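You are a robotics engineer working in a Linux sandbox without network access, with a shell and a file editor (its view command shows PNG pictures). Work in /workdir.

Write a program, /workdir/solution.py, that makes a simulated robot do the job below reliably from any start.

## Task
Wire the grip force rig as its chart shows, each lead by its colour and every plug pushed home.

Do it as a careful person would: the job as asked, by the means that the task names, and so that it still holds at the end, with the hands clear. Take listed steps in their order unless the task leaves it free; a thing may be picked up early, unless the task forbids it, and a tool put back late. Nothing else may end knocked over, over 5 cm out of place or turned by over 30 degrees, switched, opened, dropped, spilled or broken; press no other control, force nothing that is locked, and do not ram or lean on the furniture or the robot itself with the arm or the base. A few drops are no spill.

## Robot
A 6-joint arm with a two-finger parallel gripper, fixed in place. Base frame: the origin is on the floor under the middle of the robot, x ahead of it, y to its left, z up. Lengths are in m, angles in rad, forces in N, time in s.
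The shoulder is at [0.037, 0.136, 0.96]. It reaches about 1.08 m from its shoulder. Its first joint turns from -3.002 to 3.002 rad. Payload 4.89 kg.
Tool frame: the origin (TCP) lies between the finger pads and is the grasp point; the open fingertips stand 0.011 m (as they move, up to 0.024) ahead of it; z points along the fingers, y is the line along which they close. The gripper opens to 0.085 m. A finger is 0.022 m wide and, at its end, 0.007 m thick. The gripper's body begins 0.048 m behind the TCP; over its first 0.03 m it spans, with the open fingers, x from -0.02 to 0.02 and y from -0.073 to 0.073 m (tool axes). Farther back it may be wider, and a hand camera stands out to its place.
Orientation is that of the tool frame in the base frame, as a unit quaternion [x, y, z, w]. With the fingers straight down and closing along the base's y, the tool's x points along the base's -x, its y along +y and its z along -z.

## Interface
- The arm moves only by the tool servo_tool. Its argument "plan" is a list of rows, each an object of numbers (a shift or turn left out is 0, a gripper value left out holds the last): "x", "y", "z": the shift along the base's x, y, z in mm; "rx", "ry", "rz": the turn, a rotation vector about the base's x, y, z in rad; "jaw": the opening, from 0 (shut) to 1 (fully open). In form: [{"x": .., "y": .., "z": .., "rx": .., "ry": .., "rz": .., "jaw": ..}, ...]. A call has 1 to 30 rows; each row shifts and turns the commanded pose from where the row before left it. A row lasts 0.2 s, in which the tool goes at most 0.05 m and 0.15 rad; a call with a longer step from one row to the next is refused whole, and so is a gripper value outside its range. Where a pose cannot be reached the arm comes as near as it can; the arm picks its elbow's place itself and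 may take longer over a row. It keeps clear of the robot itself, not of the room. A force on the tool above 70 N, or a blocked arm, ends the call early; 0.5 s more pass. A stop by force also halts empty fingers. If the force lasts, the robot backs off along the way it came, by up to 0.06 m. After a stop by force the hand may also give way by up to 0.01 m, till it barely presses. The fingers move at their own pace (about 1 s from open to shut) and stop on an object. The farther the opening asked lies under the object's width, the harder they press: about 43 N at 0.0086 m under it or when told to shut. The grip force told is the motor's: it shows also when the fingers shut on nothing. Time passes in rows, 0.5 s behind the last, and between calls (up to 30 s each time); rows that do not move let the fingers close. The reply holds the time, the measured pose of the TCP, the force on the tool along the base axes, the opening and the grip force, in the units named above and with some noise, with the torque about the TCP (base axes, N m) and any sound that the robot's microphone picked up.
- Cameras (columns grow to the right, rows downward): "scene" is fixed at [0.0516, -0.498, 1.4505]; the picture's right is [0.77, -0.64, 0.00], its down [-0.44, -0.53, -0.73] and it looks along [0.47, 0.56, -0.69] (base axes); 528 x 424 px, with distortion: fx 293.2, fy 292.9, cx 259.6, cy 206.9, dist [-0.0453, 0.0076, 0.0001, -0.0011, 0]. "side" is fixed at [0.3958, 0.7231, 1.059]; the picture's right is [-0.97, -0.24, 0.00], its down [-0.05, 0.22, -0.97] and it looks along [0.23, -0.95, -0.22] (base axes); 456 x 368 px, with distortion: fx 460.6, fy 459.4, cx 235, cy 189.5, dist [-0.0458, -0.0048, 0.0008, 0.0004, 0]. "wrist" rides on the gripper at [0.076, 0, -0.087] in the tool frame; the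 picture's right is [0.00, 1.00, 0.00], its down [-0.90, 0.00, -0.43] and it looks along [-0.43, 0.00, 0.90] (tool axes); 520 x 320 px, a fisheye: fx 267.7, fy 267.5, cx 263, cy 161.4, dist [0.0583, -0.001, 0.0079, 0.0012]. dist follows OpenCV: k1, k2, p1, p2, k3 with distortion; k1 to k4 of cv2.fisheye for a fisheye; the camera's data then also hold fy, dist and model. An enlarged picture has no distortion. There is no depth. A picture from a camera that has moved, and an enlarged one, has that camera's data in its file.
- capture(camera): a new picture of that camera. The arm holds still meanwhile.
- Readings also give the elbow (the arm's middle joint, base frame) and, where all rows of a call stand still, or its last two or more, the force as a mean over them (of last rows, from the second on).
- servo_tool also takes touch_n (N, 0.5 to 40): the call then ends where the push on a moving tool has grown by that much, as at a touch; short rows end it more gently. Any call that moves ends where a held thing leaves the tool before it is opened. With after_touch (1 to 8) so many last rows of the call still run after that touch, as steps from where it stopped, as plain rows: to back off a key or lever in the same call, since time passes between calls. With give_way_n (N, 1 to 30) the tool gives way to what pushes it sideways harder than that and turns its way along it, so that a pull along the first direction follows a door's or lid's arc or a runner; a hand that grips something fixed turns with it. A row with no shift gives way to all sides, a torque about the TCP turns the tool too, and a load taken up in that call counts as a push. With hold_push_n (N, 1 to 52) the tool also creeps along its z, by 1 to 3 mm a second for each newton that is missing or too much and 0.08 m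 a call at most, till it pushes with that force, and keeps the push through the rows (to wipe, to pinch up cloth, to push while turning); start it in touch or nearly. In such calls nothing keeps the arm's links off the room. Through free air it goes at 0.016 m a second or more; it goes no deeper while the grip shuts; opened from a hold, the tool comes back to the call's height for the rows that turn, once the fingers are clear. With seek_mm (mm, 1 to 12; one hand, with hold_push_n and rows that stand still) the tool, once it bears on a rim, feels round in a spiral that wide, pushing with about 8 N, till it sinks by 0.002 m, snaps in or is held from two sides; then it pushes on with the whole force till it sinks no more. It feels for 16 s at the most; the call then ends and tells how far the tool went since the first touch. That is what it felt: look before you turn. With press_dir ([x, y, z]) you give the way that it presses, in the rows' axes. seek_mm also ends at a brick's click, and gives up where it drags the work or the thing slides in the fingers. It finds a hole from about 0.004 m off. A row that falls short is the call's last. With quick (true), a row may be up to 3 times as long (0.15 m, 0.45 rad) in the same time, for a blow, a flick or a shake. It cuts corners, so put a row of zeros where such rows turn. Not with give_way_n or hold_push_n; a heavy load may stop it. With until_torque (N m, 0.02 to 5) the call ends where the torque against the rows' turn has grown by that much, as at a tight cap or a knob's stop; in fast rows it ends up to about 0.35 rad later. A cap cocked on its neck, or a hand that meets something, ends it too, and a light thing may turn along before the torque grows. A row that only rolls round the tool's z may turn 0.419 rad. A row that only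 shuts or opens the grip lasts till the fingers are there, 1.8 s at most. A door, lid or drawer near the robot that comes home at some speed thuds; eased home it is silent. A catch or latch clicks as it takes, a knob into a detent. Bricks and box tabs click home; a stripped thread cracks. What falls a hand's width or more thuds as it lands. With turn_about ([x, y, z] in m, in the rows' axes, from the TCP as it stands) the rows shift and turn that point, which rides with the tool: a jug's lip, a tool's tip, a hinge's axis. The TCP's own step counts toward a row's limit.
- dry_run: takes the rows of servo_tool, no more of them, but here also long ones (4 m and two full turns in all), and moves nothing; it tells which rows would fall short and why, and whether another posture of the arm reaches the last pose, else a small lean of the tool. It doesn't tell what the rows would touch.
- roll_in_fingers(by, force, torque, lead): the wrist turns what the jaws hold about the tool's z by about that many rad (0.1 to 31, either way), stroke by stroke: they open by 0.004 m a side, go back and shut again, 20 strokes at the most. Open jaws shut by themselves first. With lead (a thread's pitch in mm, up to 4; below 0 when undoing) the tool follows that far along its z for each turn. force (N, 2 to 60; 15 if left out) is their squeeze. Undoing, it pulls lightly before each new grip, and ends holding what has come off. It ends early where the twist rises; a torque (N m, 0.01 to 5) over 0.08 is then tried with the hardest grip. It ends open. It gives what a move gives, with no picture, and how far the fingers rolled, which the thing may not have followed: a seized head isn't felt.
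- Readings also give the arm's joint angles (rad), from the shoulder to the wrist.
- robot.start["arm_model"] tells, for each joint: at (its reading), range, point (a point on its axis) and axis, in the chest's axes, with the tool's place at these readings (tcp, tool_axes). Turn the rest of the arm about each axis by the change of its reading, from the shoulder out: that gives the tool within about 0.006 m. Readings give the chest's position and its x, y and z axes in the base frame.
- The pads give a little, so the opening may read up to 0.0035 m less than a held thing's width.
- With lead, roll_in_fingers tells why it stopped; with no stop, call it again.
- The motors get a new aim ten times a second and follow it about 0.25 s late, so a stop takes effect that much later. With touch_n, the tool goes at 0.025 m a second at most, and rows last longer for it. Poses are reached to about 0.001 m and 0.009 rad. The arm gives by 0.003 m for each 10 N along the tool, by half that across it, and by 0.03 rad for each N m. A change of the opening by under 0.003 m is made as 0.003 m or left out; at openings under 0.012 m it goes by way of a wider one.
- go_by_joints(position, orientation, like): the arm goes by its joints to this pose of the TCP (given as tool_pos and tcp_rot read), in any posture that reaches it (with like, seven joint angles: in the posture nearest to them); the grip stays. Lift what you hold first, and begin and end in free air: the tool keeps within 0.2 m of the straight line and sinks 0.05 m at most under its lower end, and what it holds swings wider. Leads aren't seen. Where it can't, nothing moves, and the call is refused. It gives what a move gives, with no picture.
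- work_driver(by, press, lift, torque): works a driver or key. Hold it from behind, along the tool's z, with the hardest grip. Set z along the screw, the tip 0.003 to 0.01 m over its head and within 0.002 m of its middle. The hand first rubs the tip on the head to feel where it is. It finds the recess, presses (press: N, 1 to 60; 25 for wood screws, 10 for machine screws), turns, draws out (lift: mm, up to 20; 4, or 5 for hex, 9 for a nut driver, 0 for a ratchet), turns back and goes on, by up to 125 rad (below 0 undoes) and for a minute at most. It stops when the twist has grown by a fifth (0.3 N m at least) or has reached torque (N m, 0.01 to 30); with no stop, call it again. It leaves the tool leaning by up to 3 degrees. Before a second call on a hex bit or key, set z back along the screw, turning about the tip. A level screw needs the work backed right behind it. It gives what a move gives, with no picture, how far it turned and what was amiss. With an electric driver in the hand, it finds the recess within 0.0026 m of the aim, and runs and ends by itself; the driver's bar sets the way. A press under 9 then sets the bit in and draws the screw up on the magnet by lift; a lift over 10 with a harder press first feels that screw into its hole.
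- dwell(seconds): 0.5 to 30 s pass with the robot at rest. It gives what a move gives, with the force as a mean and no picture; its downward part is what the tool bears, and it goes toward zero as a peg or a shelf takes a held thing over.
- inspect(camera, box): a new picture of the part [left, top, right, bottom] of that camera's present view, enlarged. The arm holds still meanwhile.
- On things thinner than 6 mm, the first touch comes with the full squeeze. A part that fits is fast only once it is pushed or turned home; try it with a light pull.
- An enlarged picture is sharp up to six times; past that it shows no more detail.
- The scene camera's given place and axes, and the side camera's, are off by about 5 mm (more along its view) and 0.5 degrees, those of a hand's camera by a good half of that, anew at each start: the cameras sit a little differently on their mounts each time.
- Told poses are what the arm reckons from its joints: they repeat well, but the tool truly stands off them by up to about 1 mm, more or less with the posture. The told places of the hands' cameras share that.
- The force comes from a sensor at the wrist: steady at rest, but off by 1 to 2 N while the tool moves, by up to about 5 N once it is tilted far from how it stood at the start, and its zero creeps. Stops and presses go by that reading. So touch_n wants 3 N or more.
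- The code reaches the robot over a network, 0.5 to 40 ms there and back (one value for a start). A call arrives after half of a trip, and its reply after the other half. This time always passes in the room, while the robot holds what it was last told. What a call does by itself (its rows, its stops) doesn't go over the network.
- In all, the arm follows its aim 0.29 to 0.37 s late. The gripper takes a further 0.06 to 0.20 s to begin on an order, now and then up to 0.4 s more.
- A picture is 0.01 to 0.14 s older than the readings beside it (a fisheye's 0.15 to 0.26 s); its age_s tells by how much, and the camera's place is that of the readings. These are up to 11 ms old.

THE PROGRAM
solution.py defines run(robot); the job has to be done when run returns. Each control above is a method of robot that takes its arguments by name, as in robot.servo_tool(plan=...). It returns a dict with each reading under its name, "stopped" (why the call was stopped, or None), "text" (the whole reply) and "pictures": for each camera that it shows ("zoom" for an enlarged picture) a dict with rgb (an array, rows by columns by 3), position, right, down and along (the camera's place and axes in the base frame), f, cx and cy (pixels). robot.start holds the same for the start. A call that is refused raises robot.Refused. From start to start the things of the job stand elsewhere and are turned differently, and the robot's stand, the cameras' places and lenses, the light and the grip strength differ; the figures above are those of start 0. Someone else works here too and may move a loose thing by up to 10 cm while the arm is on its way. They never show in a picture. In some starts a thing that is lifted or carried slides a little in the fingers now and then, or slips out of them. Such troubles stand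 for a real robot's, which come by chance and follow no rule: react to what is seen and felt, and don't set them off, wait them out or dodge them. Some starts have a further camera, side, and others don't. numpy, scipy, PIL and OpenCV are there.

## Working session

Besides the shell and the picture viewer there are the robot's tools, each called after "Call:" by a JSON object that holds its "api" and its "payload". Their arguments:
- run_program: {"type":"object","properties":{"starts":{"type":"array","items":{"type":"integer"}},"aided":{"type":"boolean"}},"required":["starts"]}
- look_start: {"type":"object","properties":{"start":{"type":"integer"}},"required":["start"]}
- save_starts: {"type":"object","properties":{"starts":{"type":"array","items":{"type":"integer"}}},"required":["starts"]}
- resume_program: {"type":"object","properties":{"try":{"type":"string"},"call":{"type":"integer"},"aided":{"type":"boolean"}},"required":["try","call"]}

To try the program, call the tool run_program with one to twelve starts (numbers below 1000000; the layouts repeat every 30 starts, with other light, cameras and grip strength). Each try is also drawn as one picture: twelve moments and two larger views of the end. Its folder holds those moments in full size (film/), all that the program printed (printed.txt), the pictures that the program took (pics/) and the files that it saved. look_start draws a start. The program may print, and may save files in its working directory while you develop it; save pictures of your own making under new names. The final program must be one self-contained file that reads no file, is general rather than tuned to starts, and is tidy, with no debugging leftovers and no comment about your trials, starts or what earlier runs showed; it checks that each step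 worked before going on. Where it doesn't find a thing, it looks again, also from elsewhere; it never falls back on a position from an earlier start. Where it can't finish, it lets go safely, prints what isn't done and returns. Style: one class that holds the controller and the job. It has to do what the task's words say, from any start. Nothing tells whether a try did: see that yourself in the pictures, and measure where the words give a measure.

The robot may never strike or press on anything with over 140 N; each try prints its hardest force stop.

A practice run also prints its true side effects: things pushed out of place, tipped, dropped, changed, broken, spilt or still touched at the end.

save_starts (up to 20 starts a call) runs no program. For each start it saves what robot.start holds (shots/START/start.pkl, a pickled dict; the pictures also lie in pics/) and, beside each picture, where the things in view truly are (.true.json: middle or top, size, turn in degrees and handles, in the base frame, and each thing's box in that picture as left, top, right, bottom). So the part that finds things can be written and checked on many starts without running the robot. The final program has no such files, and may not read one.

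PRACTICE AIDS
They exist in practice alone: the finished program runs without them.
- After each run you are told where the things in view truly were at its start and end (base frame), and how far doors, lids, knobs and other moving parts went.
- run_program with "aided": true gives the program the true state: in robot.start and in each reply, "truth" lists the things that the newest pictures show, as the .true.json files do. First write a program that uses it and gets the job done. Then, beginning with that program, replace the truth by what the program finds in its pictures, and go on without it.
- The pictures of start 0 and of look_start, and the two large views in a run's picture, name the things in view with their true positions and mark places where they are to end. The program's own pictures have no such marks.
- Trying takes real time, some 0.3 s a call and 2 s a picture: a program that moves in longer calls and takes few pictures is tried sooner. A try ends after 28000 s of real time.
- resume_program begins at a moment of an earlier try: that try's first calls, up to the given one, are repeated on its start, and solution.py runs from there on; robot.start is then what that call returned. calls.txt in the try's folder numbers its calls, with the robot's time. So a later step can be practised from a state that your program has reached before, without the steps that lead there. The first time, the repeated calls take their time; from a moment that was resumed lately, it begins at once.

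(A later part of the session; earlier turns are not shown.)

View /workdir/tmp/a.png

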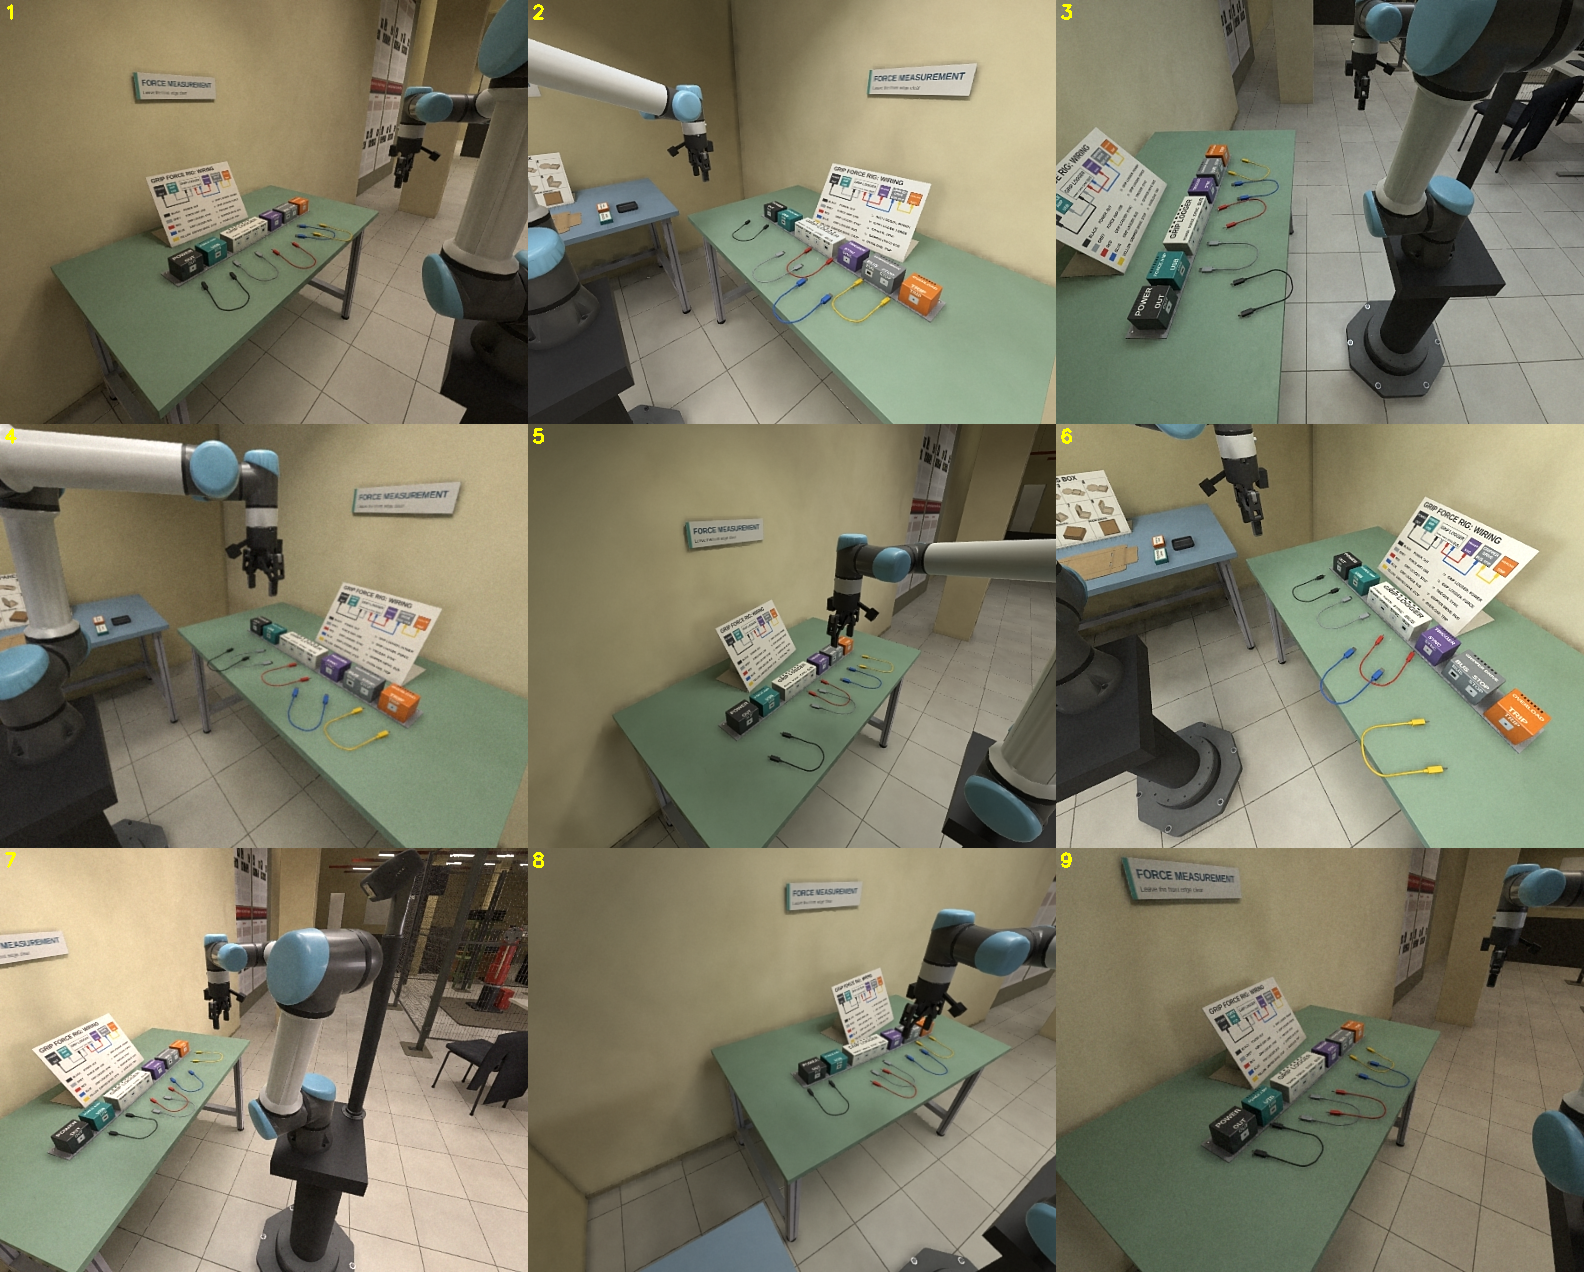

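View /workdir/tmp/b.png

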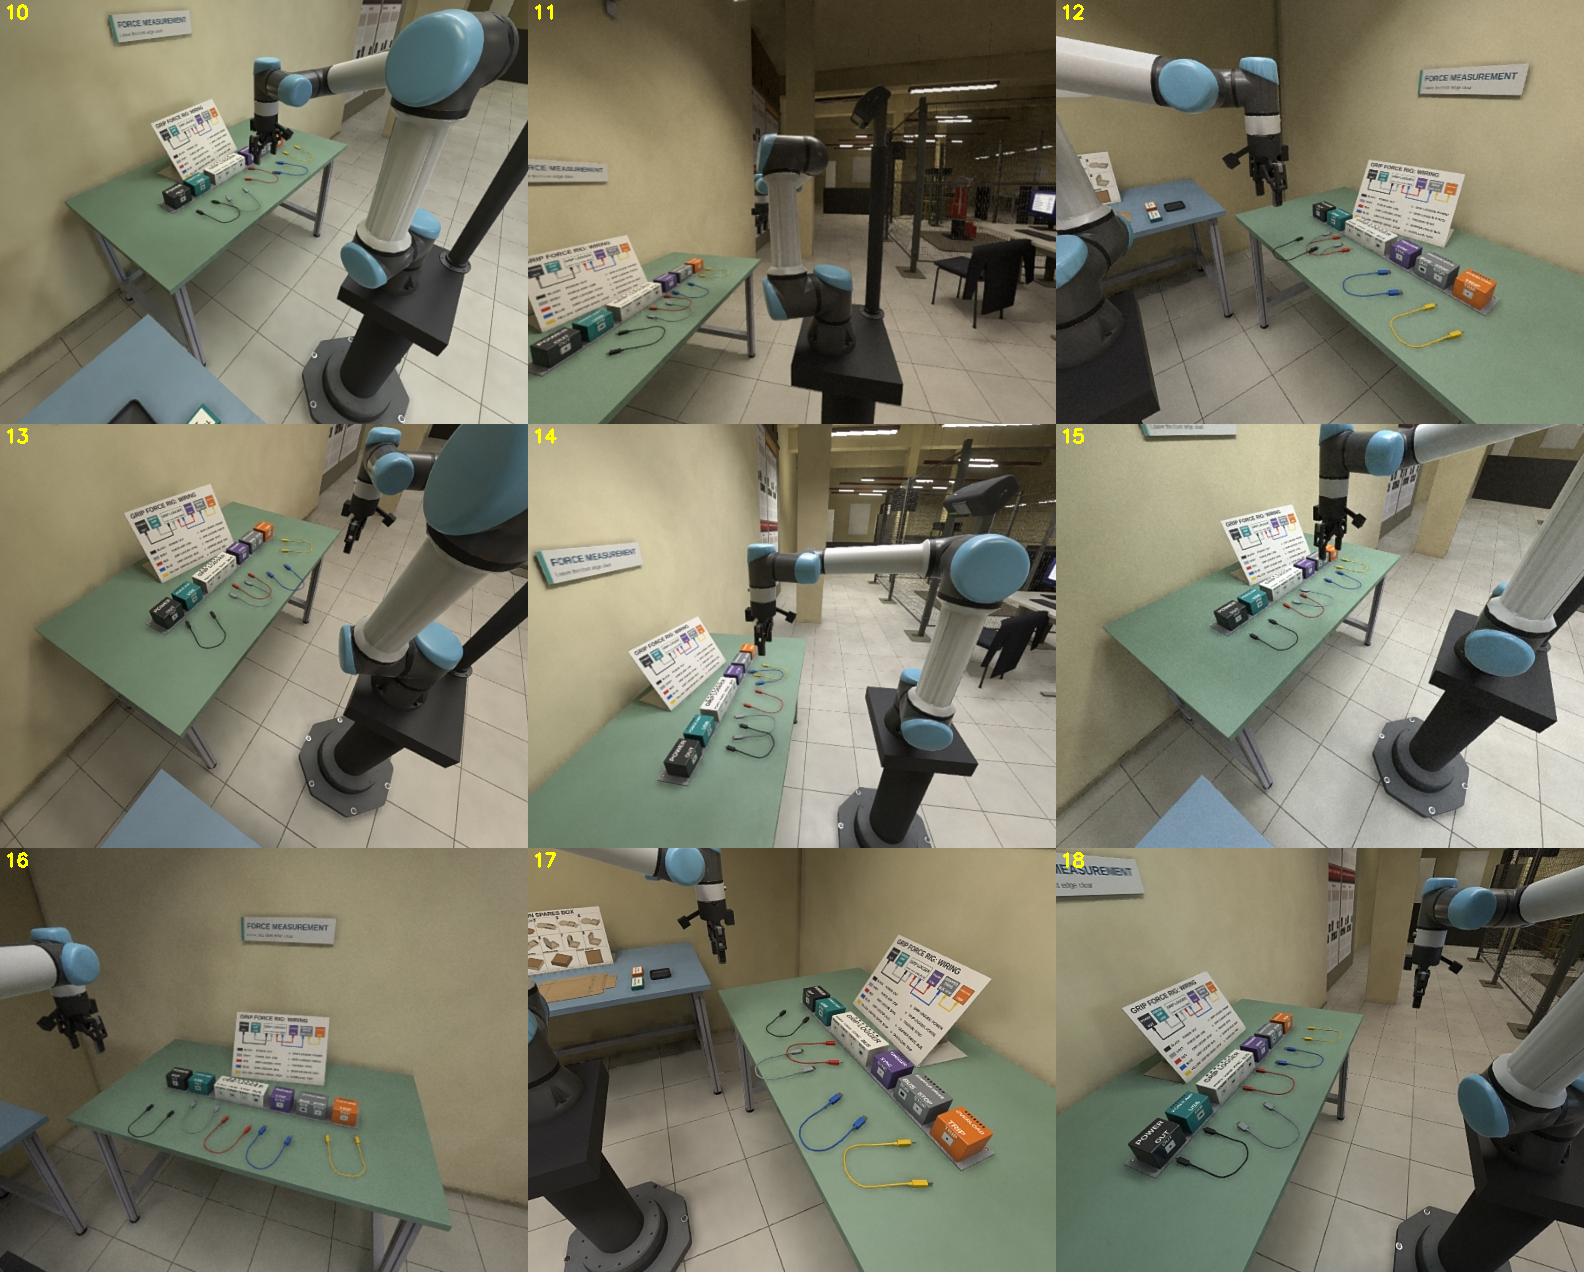

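```bash
cd /workdir; cat > tmp/tab.py <<'E'
import json,pickle,glob
for s in range(30):
    d=pickle.load(open(f'shots/{s}/start.pkl','rb'))
    th={}
    for f in glob.glob(f'shots/{s}/pics/*.true.json'):
        for t in json.load(open(f))['things']:
            th[(t['name'],tuple(t['centre']))]=t
    print(s,d['tool_pos'],d['tcp_rot'],list(d['pictures']),d['chest position'],d['pictures']['wrist']['rgb'].shape,d['pictures']['wrist']['f'],d['pictures']['wrist']['model'])
    for c in 'black grey red blue yellow'.split():
        print('   ',c,[(k[1],t['yaw'],t['tilt']) for k,t in th.items() if k[0]==c+' plug'])
    o=set(k[0] for k in th if not k[0].endswith(('plug','lead')))
    if o: print(o)
E
python3 tmp/tab.py
```

```text
0 [0.3876, 0.1905, 1.0374] [0.0, 1.0, 0.0, 0.0] ['scene', 'wrist', 'side'] [0.0, 0.0, 0.96] (320, 520, 3) 267.7 fisheye
    black [((0.677, 0.227, 0.746), -83.0, 90), ((0.689, 0.127, 0.746), -83.0, 90)]
    grey [((0.614, -0.004, 0.745), -96.0, 90), ((0.603, -0.103, 0.745), -96.0, 90)]
    red [((0.683, 0.009, 0.746), -76.0, 90), ((0.708, -0.088, 0.746), -76.0, 90)]
    blue [((0.663, -0.15, 0.746), -89.0, 90), ((0.665, -0.25, 0.746), -89.0, 90)]
    yellow [((0.599, -0.292, 0.746), -84.0, 90), ((0.61, -0.392, 0.746), -84.0, 90)]
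1 [0.4098, -0.3393, 1.0351] [0.0, 1.0, 0.0, 0.0] ['scene', 'wrist', 'side'] [0.0001, -0.0, 0.96] (320, 520, 3) 267.7 fisheye
    black [((0.798, 0.224, 0.746), -108.0, 90), ((0.767, 0.129, 0.746), -108.0, 90)]
    grey [((0.809, 0.069, 0.745), -103.0, 90), ((0.787, -0.029, 0.745), -103.0, 90)]
    red [((0.747, -0.082, 0.746), -105.0, 90), ((0.722, -0.179, 0.746), -105.0, 90)]
    blue [((0.741, -0.254, 0.746), -62.0, 90), ((0.788, -0.342, 0.746), -62.0, 90)]
    yellow [((0.699, -0.311, 0.746), -77.0, 88), ((0.721, -0.409, 0.746), -78.0, 90)]
2 [0.5188, 0.211, 1.0222] [0.001, 1.0, 0.0, -0.002] ['scene', 'wrist', 'side'] [-0.0, -0.0, 0.96] (320, 520, 3) 267.7 fisheye
    black [((0.72, 0.256, 0.746), -65.0, 90), ((0.762, 0.165, 0.746), -65.0, 90)]
    grey [((0.683, -0.04, 0.745), -89.0, 90), ((0.685, -0.141, 0.745), -88.0, 88)]
    red [((0.786, -0.088, 0.746), -83.0, 91), ((0.798, -0.188, 0.746), -83.0, 91)]
    blue [((0.645, -0.206, 0.746), -86.0, 90), ((0.653, -0.305, 0.746), -85.0, 90)]
    yellow [((0.788, -0.322, 0.746), -93.0, 91), ((0.783, -0.422, 0.746), -93.0, 90)]
3 [0.2373, -0.3906, 1.0756] [0.0, 1.0, 0.0, 0.0] ['scene', 'wrist', 'side'] [0.0, -0.0, 0.9601] (320, 520, 3) 267.7 fisheye
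    black [((0.571, 0.165, 0.746), -68.0, 90), ((0.609, 0.073, 0.746), -68.0, 90)]
    grey [((0.709, 0.031, 0.745), -88.0, 90), ((0.713, -0.069, 0.745), -88.0, 90)]
    red [((0.676, -0.146, 0.746), -61.0, 90), ((0.725, -0.234, 0.746), -61.0, 90)]
    blue [((0.652, -0.287, 0.746), -76.0, 90), ((0.691, -0.372, 0.746), -75.0, 90)]
    yellow [((0.732, -0.445, 0.746), -115.0, 90), ((0.691, -0.536, 0.746), -115.0, 90)]
4 [0.6058, -0.1365, 1.1128] [0.0, 1.0, 0.0, 0.0] ['scene', 'wrist', 'side'] [-0.0, -0.0, 0.96] (320, 520, 3) 267.7 fisheye
    black [((0.68, 0.194, 0.746), -80.0, 90), ((0.697, 0.095, 0.747), -81.0, 88)]
    grey [((0.785, 0.11, 0.745), -112.0, 90), ((0.748, 0.017, 0.745), -112.0, 90)]
    red [((0.822, -0.057, 0.746), -107.0, 90), ((0.793, -0.152, 0.746), -107.0, 90)]
    blue [((0.713, -0.184, 0.746), -57.0, 90), ((0.767, -0.268, 0.746), -57.0, 90)]
    yellow [((0.806, -0.362, 0.746), -104.0, 90), ((0.782, -0.459, 0.746), -104.0, 90)]
5 [0.5604, -0.0041, 1.0868] [0.0, 1.0, 0.0, 0.0] ['scene', 'wrist', 'side'] [0.0001, -0.0, 0.96] (320, 520, 3) 267.7 fisheye
    black [((0.614, 0.248, 0.746), -70.0, 90), ((0.649, 0.154, 0.746), -70.0, 90)]
    grey [((0.657, -0.029, 0.745), -72.0, 90), ((0.688, -0.124, 0.745), -72.0, 90)]
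    red [((0.715, -0.081, 0.746), -86.0, 90), ((0.722, -0.181, 0.746), -86.0, 90)]
    blue [((0.651, -0.252, 0.746), -77.0, 90), ((0.673, -0.35, 0.746), -77.0, 90)]
    yellow [((0.648, -0.405, 0.746), -71.0, 90), ((0.68, -0.499, 0.746), -71.0, 90)]
6 [0.5486, 0.1167, 1.0313] [0.001, 1.0, 0.001, 0.001] ['scene', 'wrist', 'side'] [-0.0, -0.0001, 0.9602] (320, 520, 3) 267.7 fisheye
    black [((0.793, 0.185, 0.746), -87.0, 90), ((0.799, 0.085, 0.746), -87.0, 90)]
    grey [((0.81, 0.023, 0.745), -87.0, 90), ((0.814, -0.076, 0.745), -87.0, 90)]
    red [((0.795, -0.183, 0.746), -67.0, 90), ((0.834, -0.275, 0.746), -67.0, 90)]
    blue [((0.685, -0.182, 0.746), -75.0, 90), ((0.711, -0.279, 0.746), -75.0, 90)]
    yellow [((0.715, -0.428, 0.746), -114.0, 90), ((0.674, -0.52, 0.746), -114.0, 90)]
7 [0.4349, -0.181, 1.0991] [0.0, 1.0, 0.0, 0.0] ['scene', 'wrist', 'side'] [-0.0001, -0.0001, 0.96] (320, 520, 3) 267.7 fisheye
    black [((0.757, 0.139, 0.746), -84.0, 90), ((0.767, 0.039, 0.746), -84.0, 90)]
    grey [((0.676, -0.013, 0.745), -91.0, 90), ((0.683, -0.104, 0.745), -88.0, 90)]
    red [((0.734, -0.069, 0.746), -109.0, 90), ((0.707, -0.165, 0.746), -108.0, 90)]
    blue [((0.737, -0.228, 0.746), -120.0, 90), ((0.686, -0.315, 0.746), -120.0, 90)]
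    yellow [((0.724, -0.424, 0.746), -72.0, 90), ((0.754, -0.519, 0.746), -72.0, 90)]
8 [0.5598, 0.0296, 1.0803] [0.001, 1.0, 0.0, 0.0] ['scene', 'wrist', 'side'] [-0.0, -0.0, 0.9599] (320, 520, 3) 267.7 fisheye
    black [((0.778, 0.222, 0.746), -94.0, 90), ((0.772, 0.122, 0.746), -94.0, 90)]
    grey [((0.733, -0.08, 0.745), -77.0, 90), ((0.755, -0.177, 0.745), -77.0, 90)]
    red [((0.684, -0.032, 0.746), -70.0, 90), ((0.718, -0.126, 0.746), -70.0, 90)]
    blue [((0.726, -0.292, 0.746), -92.0, 90), ((0.722, -0.392, 0.746), -92.0, 90)]
    yellow [((0.784, -0.431, 0.746), -92.0, 90), ((0.78, -0.531, 0.746), -92.0, 90)]
9 [0.3822, -0.5047, 1.0748] [0.0, 1.0, -0.001, 0.0] ['scene', 'wrist', 'side'] [-0.0001, 0.0001, 0.9602] (320, 520, 3) 267.7 fisheye
    black [((0.763, 0.17, 0.746), -76.0, 90), ((0.788, 0.074, 0.746), -76.0, 90)]
    grey [((0.737, 0.006, 0.745), -73.0, 90), ((0.766, -0.089, 0.745), -73.0, 90)]
    red [((0.68, -0.054, 0.746), -70.0, 88), ((0.713, -0.149, 0.746), -71.0, 90)]
    blue [((0.687, -0.272, 0.746), -91.0, 90), ((0.684, -0.371, 0.747), -93.0, 88)]
    yellow [((0.774, -0.373, 0.746), -110.0, 90), ((0.739, -0.467, 0.746), -110.0, 90)]
10 [0.5537, -0.03, 1.0148] [0.0, 1.0, 0.0, 0.001] ['scene', 'wrist', 'side'] [-0.0001, -0.0001, 0.9601] (320, 520, 3) 267.7 fisheye
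    black [((0.778, 0.108, 0.746), -83.0, 90), ((0.777, 0.02, 0.747), -74.0, 87)]
    grey [((0.75, -0.035, 0.745), -113.0, 90), ((0.735, -0.129, 0.745), -107.0, 90)]
    red [((0.788, -0.205, 0.746), -59.0, 90), ((0.838, -0.291, 0.746), -59.0, 90)]
    blue [((0.711, -0.342, 0.746), -64.0, 90), ((0.755, -0.432, 0.746), -64.0, 90)]
    yellow [((0.798, -0.542, 0.746), -97.0, 90), ((0.785, -0.641, 0.746), -97.0, 90)]
11 [0.4421, -0.4499, 1.0284] [0.0, 1.0, 0.0, 0.0] ['scene', 'wrist', 'side'] [0.0, -0.0001, 0.9599] (320, 520, 3) 267.7 fisheye
    black [((0.742, 0.158, 0.746), -53.0, 90), ((0.802, 0.078, 0.746), -53.0, 90)]
    grey [((0.78, -0.03, 0.745), -91.0, 90), ((0.778, -0.13, 0.745), -91.0, 90)]
    red [((0.822, -0.078, 0.746), -81.0, 90), ((0.838, -0.177, 0.746), -81.0, 91)]
    blue [((0.82, -0.217, 0.746), -99.0, 90), ((0.804, -0.316, 0.746), -99.0, 90)]
    yellow [((0.807, -0.42, 0.746), -75.0, 90), ((0.833, -0.517, 0.746), -75.0, 90)]
12 [0.4935, -0.0859, 1.0648] [0.0, 1.0, -0.001, 0.001] ['scene', 'wrist', 'side'] [-0.0001, 0.0, 0.96] (320, 520, 3) 267.7 fisheye
    black [((0.743, 0.164, 0.746), -90.0, 90), ((0.742, 0.064, 0.746), -90.0, 89)]
    grey [((0.857, 0.13, 0.745), -103.0, 90), ((0.834, 0.032, 0.745), -103.0, 90)]
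    red [((0.873, 0.079, 0.746), -110.0, 90), ((0.838, -0.015, 0.746), -110.0, 90)]
    blue [((0.839, -0.193, 0.746), -121.0, 90), ((0.787, -0.279, 0.746), -121.0, 90)]
    yellow [((0.82, -0.378, 0.746), -111.0, 90), ((0.784, -0.472, 0.746), -111.0, 90)]
13 [0.3492, -0.2828, 1.0182] [0.0, 1.0, 0.0, 0.0] ['scene', 'wrist', 'side'] [0.0001, 0.0001, 0.9599] (320, 520, 3) 267.7 fisheye
    black [((0.771, 0.102, 0.746), -118.0, 90), ((0.725, 0.013, 0.746), -118.0, 90)]
    grey [((0.721, -0.118, 0.745), -94.0, 90), ((0.71, -0.218, 0.745), -94.0, 90)]
    red [((0.749, -0.172, 0.746), -100.0, 90), ((0.732, -0.27, 0.746), -101.0, 90)]
    blue [((0.658, -0.317, 0.746), -114.0, 90), ((0.618, -0.408, 0.746), -114.0, 90)]
    yellow [((0.694, -0.523, 0.746), -62.0, 90), ((0.741, -0.611, 0.746), -62.0, 90)]
14 [0.5601, 0.0305, 1.1118] [0.0, 1.0, 0.0, 0.001] ['scene', 'wrist', 'side'] [0.0001, 0.0001, 0.96] (320, 520, 3) 267.7 fisheye
    black [((0.676, 0.136, 0.746), -101.0, 90), ((0.663, 0.034, 0.746), -101.0, 90)]
    grey [((0.666, 0.086, 0.745), -76.0, 90), ((0.696, -0.013, 0.745), -73.0, 90)]
    red [((0.686, -0.079, 0.746), -104.0, 90), ((0.661, -0.176, 0.746), -104.0, 90)]
    blue [((0.667, -0.237, 0.746), -67.0, 90), ((0.733, -0.327, 0.746), -67.0, 90)]
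    yellow [((0.699, -0.298, 0.746), -95.0, 90), ((0.678, -0.395, 0.746), -96.0, 90)]
15 [0.5567, 0.0649, 1.0211] [0.0, 1.0, 0.0, 0.0] ['scene', 'wrist', 'side'] [0.0001, 0.0001, 0.9601] (320, 520, 3) 267.7 fisheye
    black [((0.727, 0.281, 0.746), -89.0, 90), ((0.729, 0.181, 0.746), -89.0, 90)]
    grey [((0.732, 0.026, 0.745), -73.0, 90), ((0.761, -0.07, 0.745), -73.0, 90)]
    red [((0.755, 0.069, 0.746), -96.0, 90), ((0.741, -0.03, 0.746), -94.0, 90)]
    blue [((0.72, -0.207, 0.746), -96.0, 90), ((0.71, -0.307, 0.746), -96.0, 90)]
    yellow [((0.747, -0.361, 0.746), -79.0, 90), ((0.767, -0.459, 0.746), -78.0, 90)]
16 [0.5342, 0.1693, 1.1127] [0.001, 1.0, 0.0, 0.0] ['scene', 'wrist', 'side'] [0.0, 0.0001, 0.9599] (320, 520, 3) 267.7 fisheye
    black [((0.726, 0.195, 0.746), -94.0, 90), ((0.719, 0.095, 0.746), -94.0, 90)]
    grey [((0.797, 0.042, 0.745), -86.0, 90), ((0.805, -0.058, 0.745), -85.0, 90)]
    red [((0.759, -0.116, 0.746), -103.0, 90), ((0.736, -0.213, 0.746), -103.0, 90)]
    blue [((0.747, -0.264, 0.746), -101.0, 90), ((0.727, -0.362, 0.746), -101.0, 90)]
    yellow [((0.776, -0.487, 0.746), -76.0, 90), ((0.8, -0.584, 0.746), -76.0, 90)]
17 [0.5443, 0.2219, 1.0088] [0.0, 1.0, 0.0, 0.0] ['scene', 'wrist', 'side'] [-0.0, 0.0001, 0.96] (320, 520, 3) 267.7 fisheye
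    black [((0.761, 0.261, 0.746), -53.0, 90), ((0.821, 0.181, 0.746), -53.0, 90)]
    grey [((0.709, 0.017, 0.745), -94.0, 88), ((0.704, -0.075, 0.745), -90.0, 90)]
    red [((0.833, 0.015, 0.746), -113.0, 90), ((0.794, -0.076, 0.746), -114.0, 90)]
    blue [((0.719, -0.209, 0.746), -70.0, 90), ((0.734, -0.301, 0.746), -69.0, 90)]
    yellow [((0.795, -0.389, 0.746), -110.0, 90), ((0.76, -0.478, 0.746), -113.0, 90)]
18 [0.3573, -0.2624, 1.0245] [0.0, 1.0, 0.0, 0.0] ['scene', 'wrist', 'side'] [0.0001, -0.0002, 0.96] (320, 520, 3) 267.7 fisheye
    black [((0.83, 0.273, 0.746), -90.0, 90), ((0.829, 0.173, 0.746), -90.0, 90)]
    grey [((0.752, 0.129, 0.745), -108.0, 90), ((0.72, 0.034, 0.745), -108.0, 90)]
    red [((0.829, -0.014, 0.746), -84.0, 90), ((0.837, -0.114, 0.746), -84.0, 91)]
    blue [((0.784, -0.183, 0.746), -85.0, 90), ((0.792, -0.283, 0.746), -85.0, 90)]
    yellow [((0.757, -0.384, 0.746), -78.0, 90), ((0.778, -0.482, 0.746), -78.0, 90)]
19 [0.4842, -0.054, 1.009] [0.0, 1.0, 0.0, 0.0] ['scene', 'wrist', 'side'] [0.0, -0.0001, 0.96] (320, 520, 3) 267.7 fisheye
    black [((0.697, 0.198, 0.746), -80.0, 90), ((0.714, 0.099, 0.746), -80.0, 90)]
    grey [((0.736, -0.02, 0.745), -101.0, 90), ((0.719, -0.12, 0.745), -95.0, 90)]
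    red [((0.71, -0.07, 0.746), -79.0, 90), ((0.732, -0.169, 0.746), -77.0, 90)]
    blue [((0.632, -0.264, 0.746), -53.0, 90), ((0.692, -0.344, 0.746), -53.0, 90)]
    yellow [((0.569, -0.369, 0.746), -73.0, 90), ((0.599, -0.464, 0.746), -73.0, 90)]
20 [0.6084, -0.0288, 1.0187] [-0.001, 1.0, 0.0, 0.0] ['scene', 'wrist', 'side'] [0.0001, -0.0001, 0.96] (320, 520, 3) 267.7 fisheye
    black [((0.683, 0.164, 0.746), -87.0, 90), ((0.688, 0.064, 0.746), -87.0, 90)]
    grey [((0.739, 0.01, 0.745), -47.0, 90), ((0.804, -0.065, 0.745), -51.0, 90)]
    red [((0.806, -0.13, 0.746), -113.0, 88), ((0.773, -0.221, 0.746), -111.0, 90)]
    blue [((0.727, -0.282, 0.746), -112.0, 90), ((0.689, -0.374, 0.746), -112.0, 90)]
    yellow [((0.707, -0.454, 0.746), -78.0, 90), ((0.729, -0.552, 0.746), -77.0, 90)]
21 [0.6076, -0.187, 1.0088] [0.0, 1.0, 0.0, 0.0] ['scene', 'wrist', 'side'] [-0.0, -0.0001, 0.9599] (320, 520, 3) 267.7 fisheye
    black [((0.761, 0.154, 0.746), -113.0, 90), ((0.721, 0.062, 0.746), -113.0, 90)]
    grey [((0.836, -0.035, 0.745), -89.0, 90), ((0.837, -0.135, 0.745), -89.0, 90)]
    red [((0.747, -0.194, 0.746), -73.0, 90), ((0.777, -0.29, 0.746), -73.0, 90)]
    blue [((0.822, -0.352, 0.746), -86.0, 90), ((0.828, -0.452, 0.746), -86.0, 90)]
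    yellow [((0.755, -0.499, 0.746), -72.0, 90), ((0.786, -0.594, 0.746), -72.0, 90)]
22 [0.4957, -0.2547, 1.045] [0.0, 1.0, 0.0, 0.0] ['scene', 'wrist', 'side'] [-0.0, -0.0, 0.96] (320, 520, 3) 267.7 fisheye
    black [((0.788, 0.137, 0.746), -108.0, 90), ((0.757, 0.042, 0.746), -108.0, 90)]
    grey [((0.641, -0.018, 0.745), -75.0, 90), ((0.668, -0.114, 0.745), -75.0, 90)]
    red [((0.735, -0.099, 0.746), -64.0, 90), ((0.778, -0.189, 0.746), -64.0, 90)]
    blue [((0.699, -0.228, 0.746), -109.0, 90), ((0.666, -0.322, 0.746), -109.0, 90)]
    yellow [((0.653, -0.398, 0.746), -116.0, 90), ((0.61, -0.488, 0.746), -116.0, 90)]
23 [0.4284, -0.2468, 1.05] [0.0, 1.0, 0.001, -0.001] ['scene', 'wrist', 'side'] [0.0, -0.0001, 0.9599] (320, 520, 3) 267.7 fisheye
    black [((0.68, 0.287, 0.746), -119.0, 90), ((0.632, 0.199, 0.746), -119.0, 90)]
    grey [((0.728, 0.128, 0.745), -85.0, 90), ((0.737, 0.029, 0.745), -85.0, 90)]
    red [((0.681, -0.034, 0.746), -101.0, 90), ((0.663, -0.133, 0.746), -101.0, 90)]
    blue [((0.686, -0.191, 0.746), -121.0, 90), ((0.634, -0.276, 0.746), -121.0, 90)]
    yellow [((0.72, -0.384, 0.746), -84.0, 90), ((0.73, -0.483, 0.746), -84.0, 90)]
24 [0.6044, 0.1355, 1.0249] [0.001, 1.0, -0.001, 0.0] ['scene', 'wrist', 'side'] [-0.0, -0.0002, 0.9601] (320, 520, 3) 267.7 fisheye
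    black [((0.714, 0.237, 0.746), -61.0, 90), ((0.762, 0.149, 0.746), -61.0, 90)]
    grey [((0.733, 0.064, 0.745), -72.0, 90), ((0.763, -0.031, 0.745), -72.0, 90)]
    red [((0.82, -0.082, 0.746), -95.0, 90), ((0.811, -0.181, 0.746), -95.0, 90)]
    blue [((0.698, -0.147, 0.747), -70.0, 90), ((0.733, -0.241, 0.746), -70.0, 90)]
    yellow [((0.751, -0.384, 0.746), -111.0, 90), ((0.714, -0.477, 0.746), -111.0, 90)]
25 [0.3961, -0.2011, 1.0254] [0.001, 1.0, -0.001, -0.002] ['scene', 'wrist', 'side'] [0.0, 0.0, 0.96] (320, 520, 3) 267.7 fisheye
    black [((0.628, 0.109, 0.746), -122.0, 90), ((0.575, 0.024, 0.746), -122.0, 90)]
    grey [((0.663, -0.028, 0.745), -122.0, 90), ((0.609, -0.112, 0.745), -122.0, 90)]
    red [((0.717, -0.183, 0.746), -92.0, 90), ((0.714, -0.283, 0.746), -92.0, 90)]
    blue [((0.647, -0.232, 0.747), -76.0, 88), ((0.671, -0.329, 0.746), -75.0, 90)]
    yellow [((0.632, -0.419, 0.746), -99.0, 90), ((0.616, -0.518, 0.746), -99.0, 90)]
26 [0.3963, 0.2751, 1.0583] [0.0, 1.0, 0.0, -0.001] ['scene', 'wrist', 'side'] [-0.0, 0.0002, 0.96] (320, 520, 3) 267.7 fisheye
    black [((0.814, 0.27, 0.746), -83.0, 90), ((0.826, 0.171, 0.746), -83.0, 90)]
    grey [((0.764, 0.055, 0.745), -113.0, 90), ((0.728, -0.027, 0.745), -106.0, 90)]
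    red [((0.822, -0.063, 0.746), -98.0, 90), ((0.808, -0.162, 0.746), -98.0, 90)]
    blue [((0.784, -0.232, 0.746), -71.0, 90), ((0.817, -0.327, 0.746), -71.0, 90)]
    yellow [((0.737, -0.369, 0.746), -120.0, 90), ((0.687, -0.455, 0.746), -120.0, 90)]
27 [0.3337, -0.3829, 1.0915] [0.0, 1.0, 0.0, 0.0] ['scene', 'wrist', 'side'] [-0.0001, -0.0001, 0.9598] (320, 520, 3) 267.7 fisheye
    black [((0.679, 0.244, 0.746), -122.0, 90), ((0.626, 0.159, 0.746), -122.0, 90)]
    grey [((0.657, 0.022, 0.746), -99.0, 88), ((0.638, -0.076, 0.745), -100.0, 90)]
    red [((0.706, 0.063, 0.746), -79.0, 90), ((0.726, -0.035, 0.746), -79.0, 90)]
    blue [((0.692, -0.206, 0.746), -89.0, 90), ((0.694, -0.306, 0.746), -89.0, 90)]
    yellow [((0.646, -0.369, 0.746), -61.0, 90), ((0.694, -0.456, 0.746), -61.0, 90)]
28 [0.4552, 0.2351, 1.0673] [0.0, 1.0, 0.0, 0.0] ['scene', 'wrist', 'side'] [-0.0, -0.0, 0.96] (320, 520, 3) 267.7 fisheye
    black [((0.678, 0.166, 0.746), -109.0, 90), ((0.645, 0.071, 0.746), -109.0, 90)]
    grey [((0.722, 0.019, 0.745), -73.0, 90), ((0.752, -0.076, 0.745), -73.0, 90)]
    red [((0.748, -0.13, 0.746), -88.0, 90), ((0.751, -0.23, 0.746), -88.0, 90)]
    blue [((0.636, -0.179, 0.746), -118.0, 90), ((0.588, -0.267, 0.746), -118.0, 90)]
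    yellow [((0.704, -0.434, 0.746), -60.0, 90), ((0.754, -0.52, 0.746), -60.0, 90)]
29 [0.3369, -0.3507, 1.1045] [0.0, 1.0, 0.0, 0.0] ['scene', 'wrist', 'side'] [0.0001, -0.0, 0.96] (320, 520, 3) 267.7 fisheye
    black [((0.772, 0.26, 0.746), -83.0, 90), ((0.785, 0.161, 0.746), -83.0, 90)]
    grey [((0.769, 0.103, 0.745), -88.0, 90), ((0.773, 0.003, 0.745), -88.0, 90)]
    red [((0.688, 0.052, 0.746), -97.0, 88), ((0.674, -0.047, 0.746), -98.0, 90)]
    blue [((0.656, -0.098, 0.746), -85.0, 90), ((0.666, -0.197, 0.746), -85.0, 90)]
    yellow [((0.674, -0.241, 0.746), -71.0, 90), ((0.707, -0.336, 0.746), -71.0, 90)]
```

```bash
cd /workdir; cat > tmp/base.py <<'E'
import numpy as np, cv2, pickle
from scipy.spatial.transform import Rotation as Rot
np.set_printoptions(precision=4,suppress=True,linewidth=160)
DOWN=Rot.from_quat([0,1,0,0])
def ori(yaw=0,pitch=0):
    # pitch>0: fingers point toward +heading
    return Rot.from_euler('z',yaw)*Rot.from_euler('y',-pitch)*DOWN
class B:
    def __init__(s,robot):
        s.r=robot; s.last=robot.start
        s.p=np.array(robot.start['tool_pos'],float); s.R=Rot.from_quat(robot.start['tcp_rot'])
    def go(s,p,R=None,jaw=None,step=0.04,hold=0,**kw):
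        R=R or s.R
        p=np.array(p,float)
        d=p-s.p; rv=(R*s.R.inv()).as_rotvec()
        n=max(1,int(np.ceil(max(np.linalg.norm(d)/step,np.linalg.norm(rv)/0.12))))
        row=dict(x=d[0]*1000/n,y=d[1]*1000/n,z=d[2]*1000/n,rx=rv[0]/n,ry=rv[1]/n,rz=rv[2]/n)
        if jaw is not None: row['jaw']=jaw
        rows=[row]*n+[dict(x=0)]*hold
        while rows:
            s.last=s.r.servo_tool(plan=rows[:30],**kw); rows=rows[30:]
        s.p=p; s.R=R
        return s.last
E
cat tmp/base.py > solution.py; cat >> solution.py <<'E'
def run(robot):
    b=B(robot)
    r=robot.inspect(camera='scene',box=[350,90,520,230])
    print(r['text'],{k:v for k,v in r['pictures']['zoom'].items() if k!='rgb'},r['pictures']['zoom']['rgb'].shape)
    r=b.go([0.62,-0.1,1.0],ori(0,0.5))
    print(r['text'],list(r),list(r.get('pictures',{})))
    r=robot.capture(camera='wrist')
    print(r['text'])
    r=robot.inspect(camera='wrist',box=[130,80,390,240])
    print(r['text'],{k:v for k,v in r['pictures']['zoom'].items() if k!='rgb'},r['pictures']['zoom']['rgb'].shape)
    r=robot.inspect(camera='wrist',box=[0,0,520,320])
    print(r['text'],{k:v for k,v in r['pictures']['zoom'].items() if k!='rgb'},r['pictures']['zoom']['rgb'].shape)
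    for y in [0.15,0.0,-0.15,-0.3,-0.42]:
        r=b.go([0.70,y,0.84],ori(0,0.5))
        print(r['text'])
        r=robot.capture(camera='wrist')
        r=robot.inspect(camera='wrist',box=[160,80,360,240])
    b.go([0.6,-0.1,1.0],ori(0,0))
E
```

```text
(no output)
```

Call:
{"api": "run_program", "payload": {"starts": [0], "aided": true}}

```text
start 0: the program ran to its end; ended at 14 s after 21 calls; force stops 0; side effects: none; picture: runs/004_start0/film.png
truly, at the start (base frame, m): black lead middle [0.592, 0.166, 0.743]; black plug middle [0.677, 0.227, 0.746], turned -83.0 degrees; black plug middle [0.689, 0.127, 0.746], turned -83.0 degrees; grey lead middle [0.518, -0.044, 0.743]; grey plug middle [0.614, -0.004, 0.745], turned -96.0 degrees; grey plug middle [0.603, -0.103, 0.745], turned -96.0 degrees; red lead middle [0.607, -0.057, 0.749]; red plug middle [0.683, 0.009, 0.746], turned -76.0 degrees; red plug middle [0.708, -0.088, 0.746], turned -76.0 degrees; blue lead middle [0.57, -0.202, 0.743]; blue plug middle [0.663, -0.15, 0.746], turned -89.0 degrees; blue plug middle [0.665, -0.25, 0.746], turned -89.0 degrees; yellow lead middle [0.512, -0.352, 0.743]; yellow plug middle [0.599, -0.292, 0.746], turned -84.0 degrees; yellow plug middle [0.61, -0.392, 0.746], turned -84.0 degrees
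truly, at the end (base frame, m): black lead middle [0.592, 0.166, 0.743]; black plug middle [0.677, 0.227, 0.746], turned -83.0 degrees; black plug middle [0.689, 0.127, 0.746], turned -83.0 degrees; grey lead middle [0.518, -0.044, 0.743]; grey plug middle [0.614, -0.004, 0.745], turned -96.0 degrees; grey plug middle [0.603, -0.103, 0.745], turned -96.0 degrees; red lead middle [0.607, -0.057, 0.749]; red plug middle [0.683, 0.009, 0.746], turned -76.0 degrees; red plug middle [0.708, -0.088, 0.746], turned -76.0 degrees; blue lead middle [0.57, -0.202, 0.743]; blue plug middle [0.663, -0.15, 0.746], turned -89.0 degrees; blue plug middle [0.665, -0.25, 0.746], turned -89.0 degrees; yellow lead middle [0.512, -0.352, 0.743]; yellow plug middle [0.599, -0.292, 0.746], turned -84.0 degrees; yellow plug middle [0.61, -0.392, 0.746], turned -84.0 degrees; wiring chart middle [0.992, -0.212, 0.873], turned -95.0 degrees
0, 520, 3)
0.64 times; it has an f, cx and cy of its own {'position': array([ 0.5105, -0.1007,  1.0413]), 'right': array([-0.0016,  1.    ,  0.0005]), 'down': array([0.5912, 0.0005, 0.8065]), 'along': array([ 0.8065,  0.0016, -0.5912]), 'f': 171.0, 'cx': 265.2, 'cy': 261.6, 'age_s': 0.169} (520, 520, 3)
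time_s: 5.1
tool_pos: [0.6998, 0.1491, 0.8398]
tcp_rot: [0.0, 0.97, -0.001, 0.245]
wrist_force: [0.6, 0.0, -0.4]
moment: [0.04, 0.07, -0.02]
grip_width: 0.085
grasp_force: 0.1
joint angles: [0.03, 0.532, 0.0, 1.997, 3.021, 1.587, 0.026]
elbow: [0.2751, 0.0131, 1.326]
joints allow a turn about the tool's z of: [2.967, -2.967]
chest position: [0.0, 0.0, 0.96]
chest axes: [[1.0, 0.0001, 0.0], [-0.0001, 1.0, 0.0], [0.0, 0.0, 1.0]]
time_s: 6.7
tool_pos: [0.6995, -0.0015, 0.8401]
tcp_rot: [0.0, 0.969, 0.002, 0.245]
wrist_force: [0.8, 0.2, -0.3]
moment: [0.0, 0.11, -0.05]
grip_width: 0.085
grasp_force: 0.1
joint angles: [-0.262, 0.496, 0.0, 2.061, 3.037, 1.445, -0.232]
elbow: [0.257, -0.0461, 1.3341]
joints allow a turn about the tool's z of: [3.142, -2.793]
chest position: [0.0, 0.0, 0.96]
chest axes: [[1.0, -0.0001, 0.0], [0.0001, 1.0, 0.0], [0.0, 0.0, 1.0]]
time_s: 8.2
tool_pos: [0.6998, -0.1516, 0.84]
tcp_rot: [0.0, 0.97, 0.002, 0.244]
wrist_force: [0.5, 0.2, -0.8]
moment: [-0.02, 0.04, -0.05]
grip_width: 0.085
grasp_force: 0.1
joint angles: [-0.529, 0.517, 0.0, 2.0, 2.951, 1.326, -0.476]
elbow: [0.245, -0.1, 1.329]
joints allow a turn about the tool's z of: [3.491, -2.443]
chest position: [0.0, -0.0001, 0.96]
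chest axes: [[1.0, -0.0001, 0.0], [0.0001, 1.0, 0.0001], [0.0, -0.0001, 1.0]]
time_s: 9.7
tool_pos: [0.6998, -0.3014, 0.8399]
tcp_rot: [0.0, 0.97, 0.002, 0.244]
wrist_force: [0.4, 0.0, -0.7]
moment: [0.03, 0.02, -0.04]
grip_width: 0.085
grasp_force: 0.0
joint angles: [-0.745, 0.597, 0.0, 1.824, 2.798, 1.241, -0.682]
elbow: [0.2399, -0.1569, 1.311]
joints allow a turn about the tool's z of: [3.665, -2.269]
chest position: [0.0, -0.0001, 0.96]
chest axes: [[1.0, -0.0001, 0.0], [0.0001, 1.0, 0.0001], [0.0, -0.0001, 1.0]]
time_s: 11.1
tool_pos: [0.6996, -0.4209, 0.8401]
tcp_rot: [0.0, 0.97, 0.002, 0.244]
wrist_force: [0.5, 0.3, -1.0]
moment: [0.0, 0.02, -0.05]
grip_width: 0.085
grasp_force: 0.1
joint angles: [-0.878, 0.703, 0.0, 1.606, 2.637, 1.196, -0.815]
elbow: [0.241, -0.2072, 1.284]
joints allow a turn about the tool's z of: [3.84, -2.094]
chest position: [0.0, -0.0001, 0.96]
chest axes: [[1.0, -0.0001, 0.0], [0.0001, 1.0, 0.0001], [0.0, -0.0001, 1.0]]
```

```bash
cd /workdir; ls runs/004_start0 runs/004_start0/pics; head -70 runs/004_start0/printed.txt; cat runs/004_start0/calls.txt
```

```text
runs/004_start0:
calls.txt
film
film.png
pics
printed.txt
solution.py

runs/004_start0/pics:
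000_scene.json
000_scene.png
000_side.json
000_side.png
000_wrist.json
000_wrist.png
001_zoom.json
001_zoom.png
003_wrist.json
003_wrist.png
004_zoom.json
004_zoom.png
005_zoom.json
005_zoom.png
008_wrist.json
008_wrist.png
009_zoom.json
009_zoom.png
011_wrist.json
011_wrist.png
012_zoom.json
012_zoom.png
014_wrist.json
014_wrist.png
015_zoom.json
015_zoom.png
017_wrist.json
017_wrist.png
018_zoom.json
018_zoom.png
021_wrist.json
021_wrist.png
022_zoom.json
022_zoom.png
2.91 times; it has an f, cx and cy of its own {'position': array([ 0.0516, -0.498 ,  1.4505]), 'right': array([ 0.767 , -0.6417,  0.    ]), 'down': array([-0.4406, -0.5267, -0.7269]), 'along': array([ 0.4664,  0.5575, -0.6867]), 'f': 853.9, 'cx': -264.2, 'cy': 355.3, 'age_s': 0.101} (425, 528, 3)
time_s: 2.8
tool_pos: [0.62, -0.1012, 1.0008]
tcp_rot: [0.0, 0.97, 0.001, 0.243]
wrist_force: [0.0, 0.2, -0.3]
moment: [0.0, -0.01, -0.05]
grip_width: 0.085
grasp_force: 0.1
joint angles: [-0.522, 0.038, 0.0, 2.105, 2.58, 1.332, -0.469]
elbow: [0.078, -0.0019, 1.3852]
joints allow a turn about the tool's z of: [3.491, -2.443]
chest position: [0.0, 0.0, 0.96]
chest axes: [[1.0, -0.0001, 0.0], [0.0001, 1.0, 0.0], [0.0, 0.0, 1.0]] ['stopped', 'text', 'time_s', 'tool_pos', 'tcp_rot', 'wrist_force', 'moment', 'grip_width', 'grasp_force', 'joint angles', 'elbow', "joints allow a turn about the tool's z of", 'chest position', 'chest axes', 'truth', 'pictures'] []
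taken
1.82 times; it has an f, cx and cy of its own {'position': array([ 0.5105, -0.1007,  1.0413]), 'right': array([-0.0017,  1.    ,  0.0006]), 'down': array([0.5914, 0.0004, 0.8064]), 'along': array([ 0.8064,  0.0018, -0.5914]), 'f': 486.4, 'cx': 266.6, 'cy': 262.7, 'age_s': 0.172} (520, 520, 3)
0.64 times; it has an f, cx and cy of its own {'position': array([ 0.5105, -0.1007,  1.0413]), 'right': array([-0.0016,  1.    ,  0.0005]), 'down': array([0.5912, 0.0005, 0.8065]), 'along': array([ 0.8065,  0.0016, -0.5912]), 'f': 171.0, 'cx': 265.2, 'cy': 261.6, 'age_s': 0.169} (520, 520, 3)
time_s: 5.1
tool_pos: [0.6998, 0.1491, 0.8398]
tcp_rot: [0.0, 0.97, -0.001, 0.245]
wrist_force: [0.6, 0.0, -0.4]
moment: [0.04, 0.07, -0.02]
grip_width: 0.085
grasp_force: 0.1
joint angles: [0.03, 0.532, 0.0, 1.997, 3.021, 1.587, 0.026]
elbow: [0.2751, 0.0131, 1.326]
joints allow a turn about the tool's z of: [2.967, -2.967]
chest position: [0.0, 0.0, 0.96]
chest axes: [[1.0, 0.0001, 0.0], [-0.0001, 1.0, 0.0], [0.0, 0.0, 1.0]]
time_s: 6.7
tool_pos: [0.6995, -0.0015, 0.8401]
tcp_rot: [0.0, 0.969, 0.002, 0.245]
wrist_force: [0.8, 0.2, -0.3]
moment: [0.0, 0.11, -0.05]
grip_width: 0.085
grasp_force: 0.1
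joint angles: [-0.262, 0.496, 0.0, 2.061, 3.037, 1.445, -0.232]
elbow: [0.257, -0.0461, 1.3341]
joints allow a turn about the tool's z of: [3.142, -2.793]
chest position: [0.0, 0.0, 0.96]
chest axes: [[1.0, -0.0001, 0.0], [0.0001, 1.0, 0.0], [0.0, 0.0, 1.0]]
time_s: 8.2
tool_pos: [0.6998, -0.1516, 0.84]
tcp_rot: [0.0, 0.97, 0.002, 0.244]
wrist_force: [0.5, 0.2, -0.8]
moment: [-0.02, 0.04, -0.05]
grip_width: 0.085
grasp_force: 0.1
joint angles: [-0.529, 0.517, 0.0, 2.0, 2.951, 1.326, -0.476]
elbow: [0.245, -0.1, 1.329]
joints allow a turn about the tool's z of: [3.491, -2.443]
chest position: [0.0, -0.0001, 0.96]
chest axes: [[1.0, -0.0001, 0.0], [0.0001, 1.0, 0.0001], [0.0, -0.0001, 1.0]]
time_s: 9.7
tool_pos: [0.6998, -0.3014, 0.8399]
tcp_rot: [0.0, 0.97, 0.002, 0.244]
wrist_force: [0.4, 0.0, -0.7]
moment: [0.03, 0.02, -0.04]
grip_width: 0.085
grasp_force: 0.0
joint angles: [-0.745, 0.597, 0.0, 1.824, 2.798, 1.241, -0.682]
elbow: [0.2399, -0.1569, 1.311]
joints allow a turn about the tool's z of: [3.665, -2.269]
chest position: [0.0, -0.0001, 0.96]
chest axes: [[1.0, -0.0001, 0.0], [0.0001, 1.0, 0.0001], [0.0, -0.0001, 1.0]]
time_s: 11.1
tool_pos: [0.6996, -0.4209, 0.8401]
tcp_rot: [0.0, 0.97, 0.002, 0.244]
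wrist_force: [0.5, 0.3, -1.0]
moment: [0.0, 0.02, -0.05]
grip_width: 0.085
1 0.1 s inspect
2 2.8 s servo_tool
3 2.8 s capture
4 2.8 s inspect
5 2.9 s inspect
6 5.1 s servo_tool
7 5.2 s capture
8 5.2 s inspect
9 6.7 s servo_tool
10 6.7 s capture
11 6.7 s inspect
12 8.2 s servo_tool
13 8.2 s capture
14 8.2 s inspect
15 9.7 s servo_tool
16 9.8 s capture
17 9.8 s inspect
18 11.1 s servo_tool
19 11.1 s capture
20 11.1 s inspect
21 13.8 s servo_tool
```

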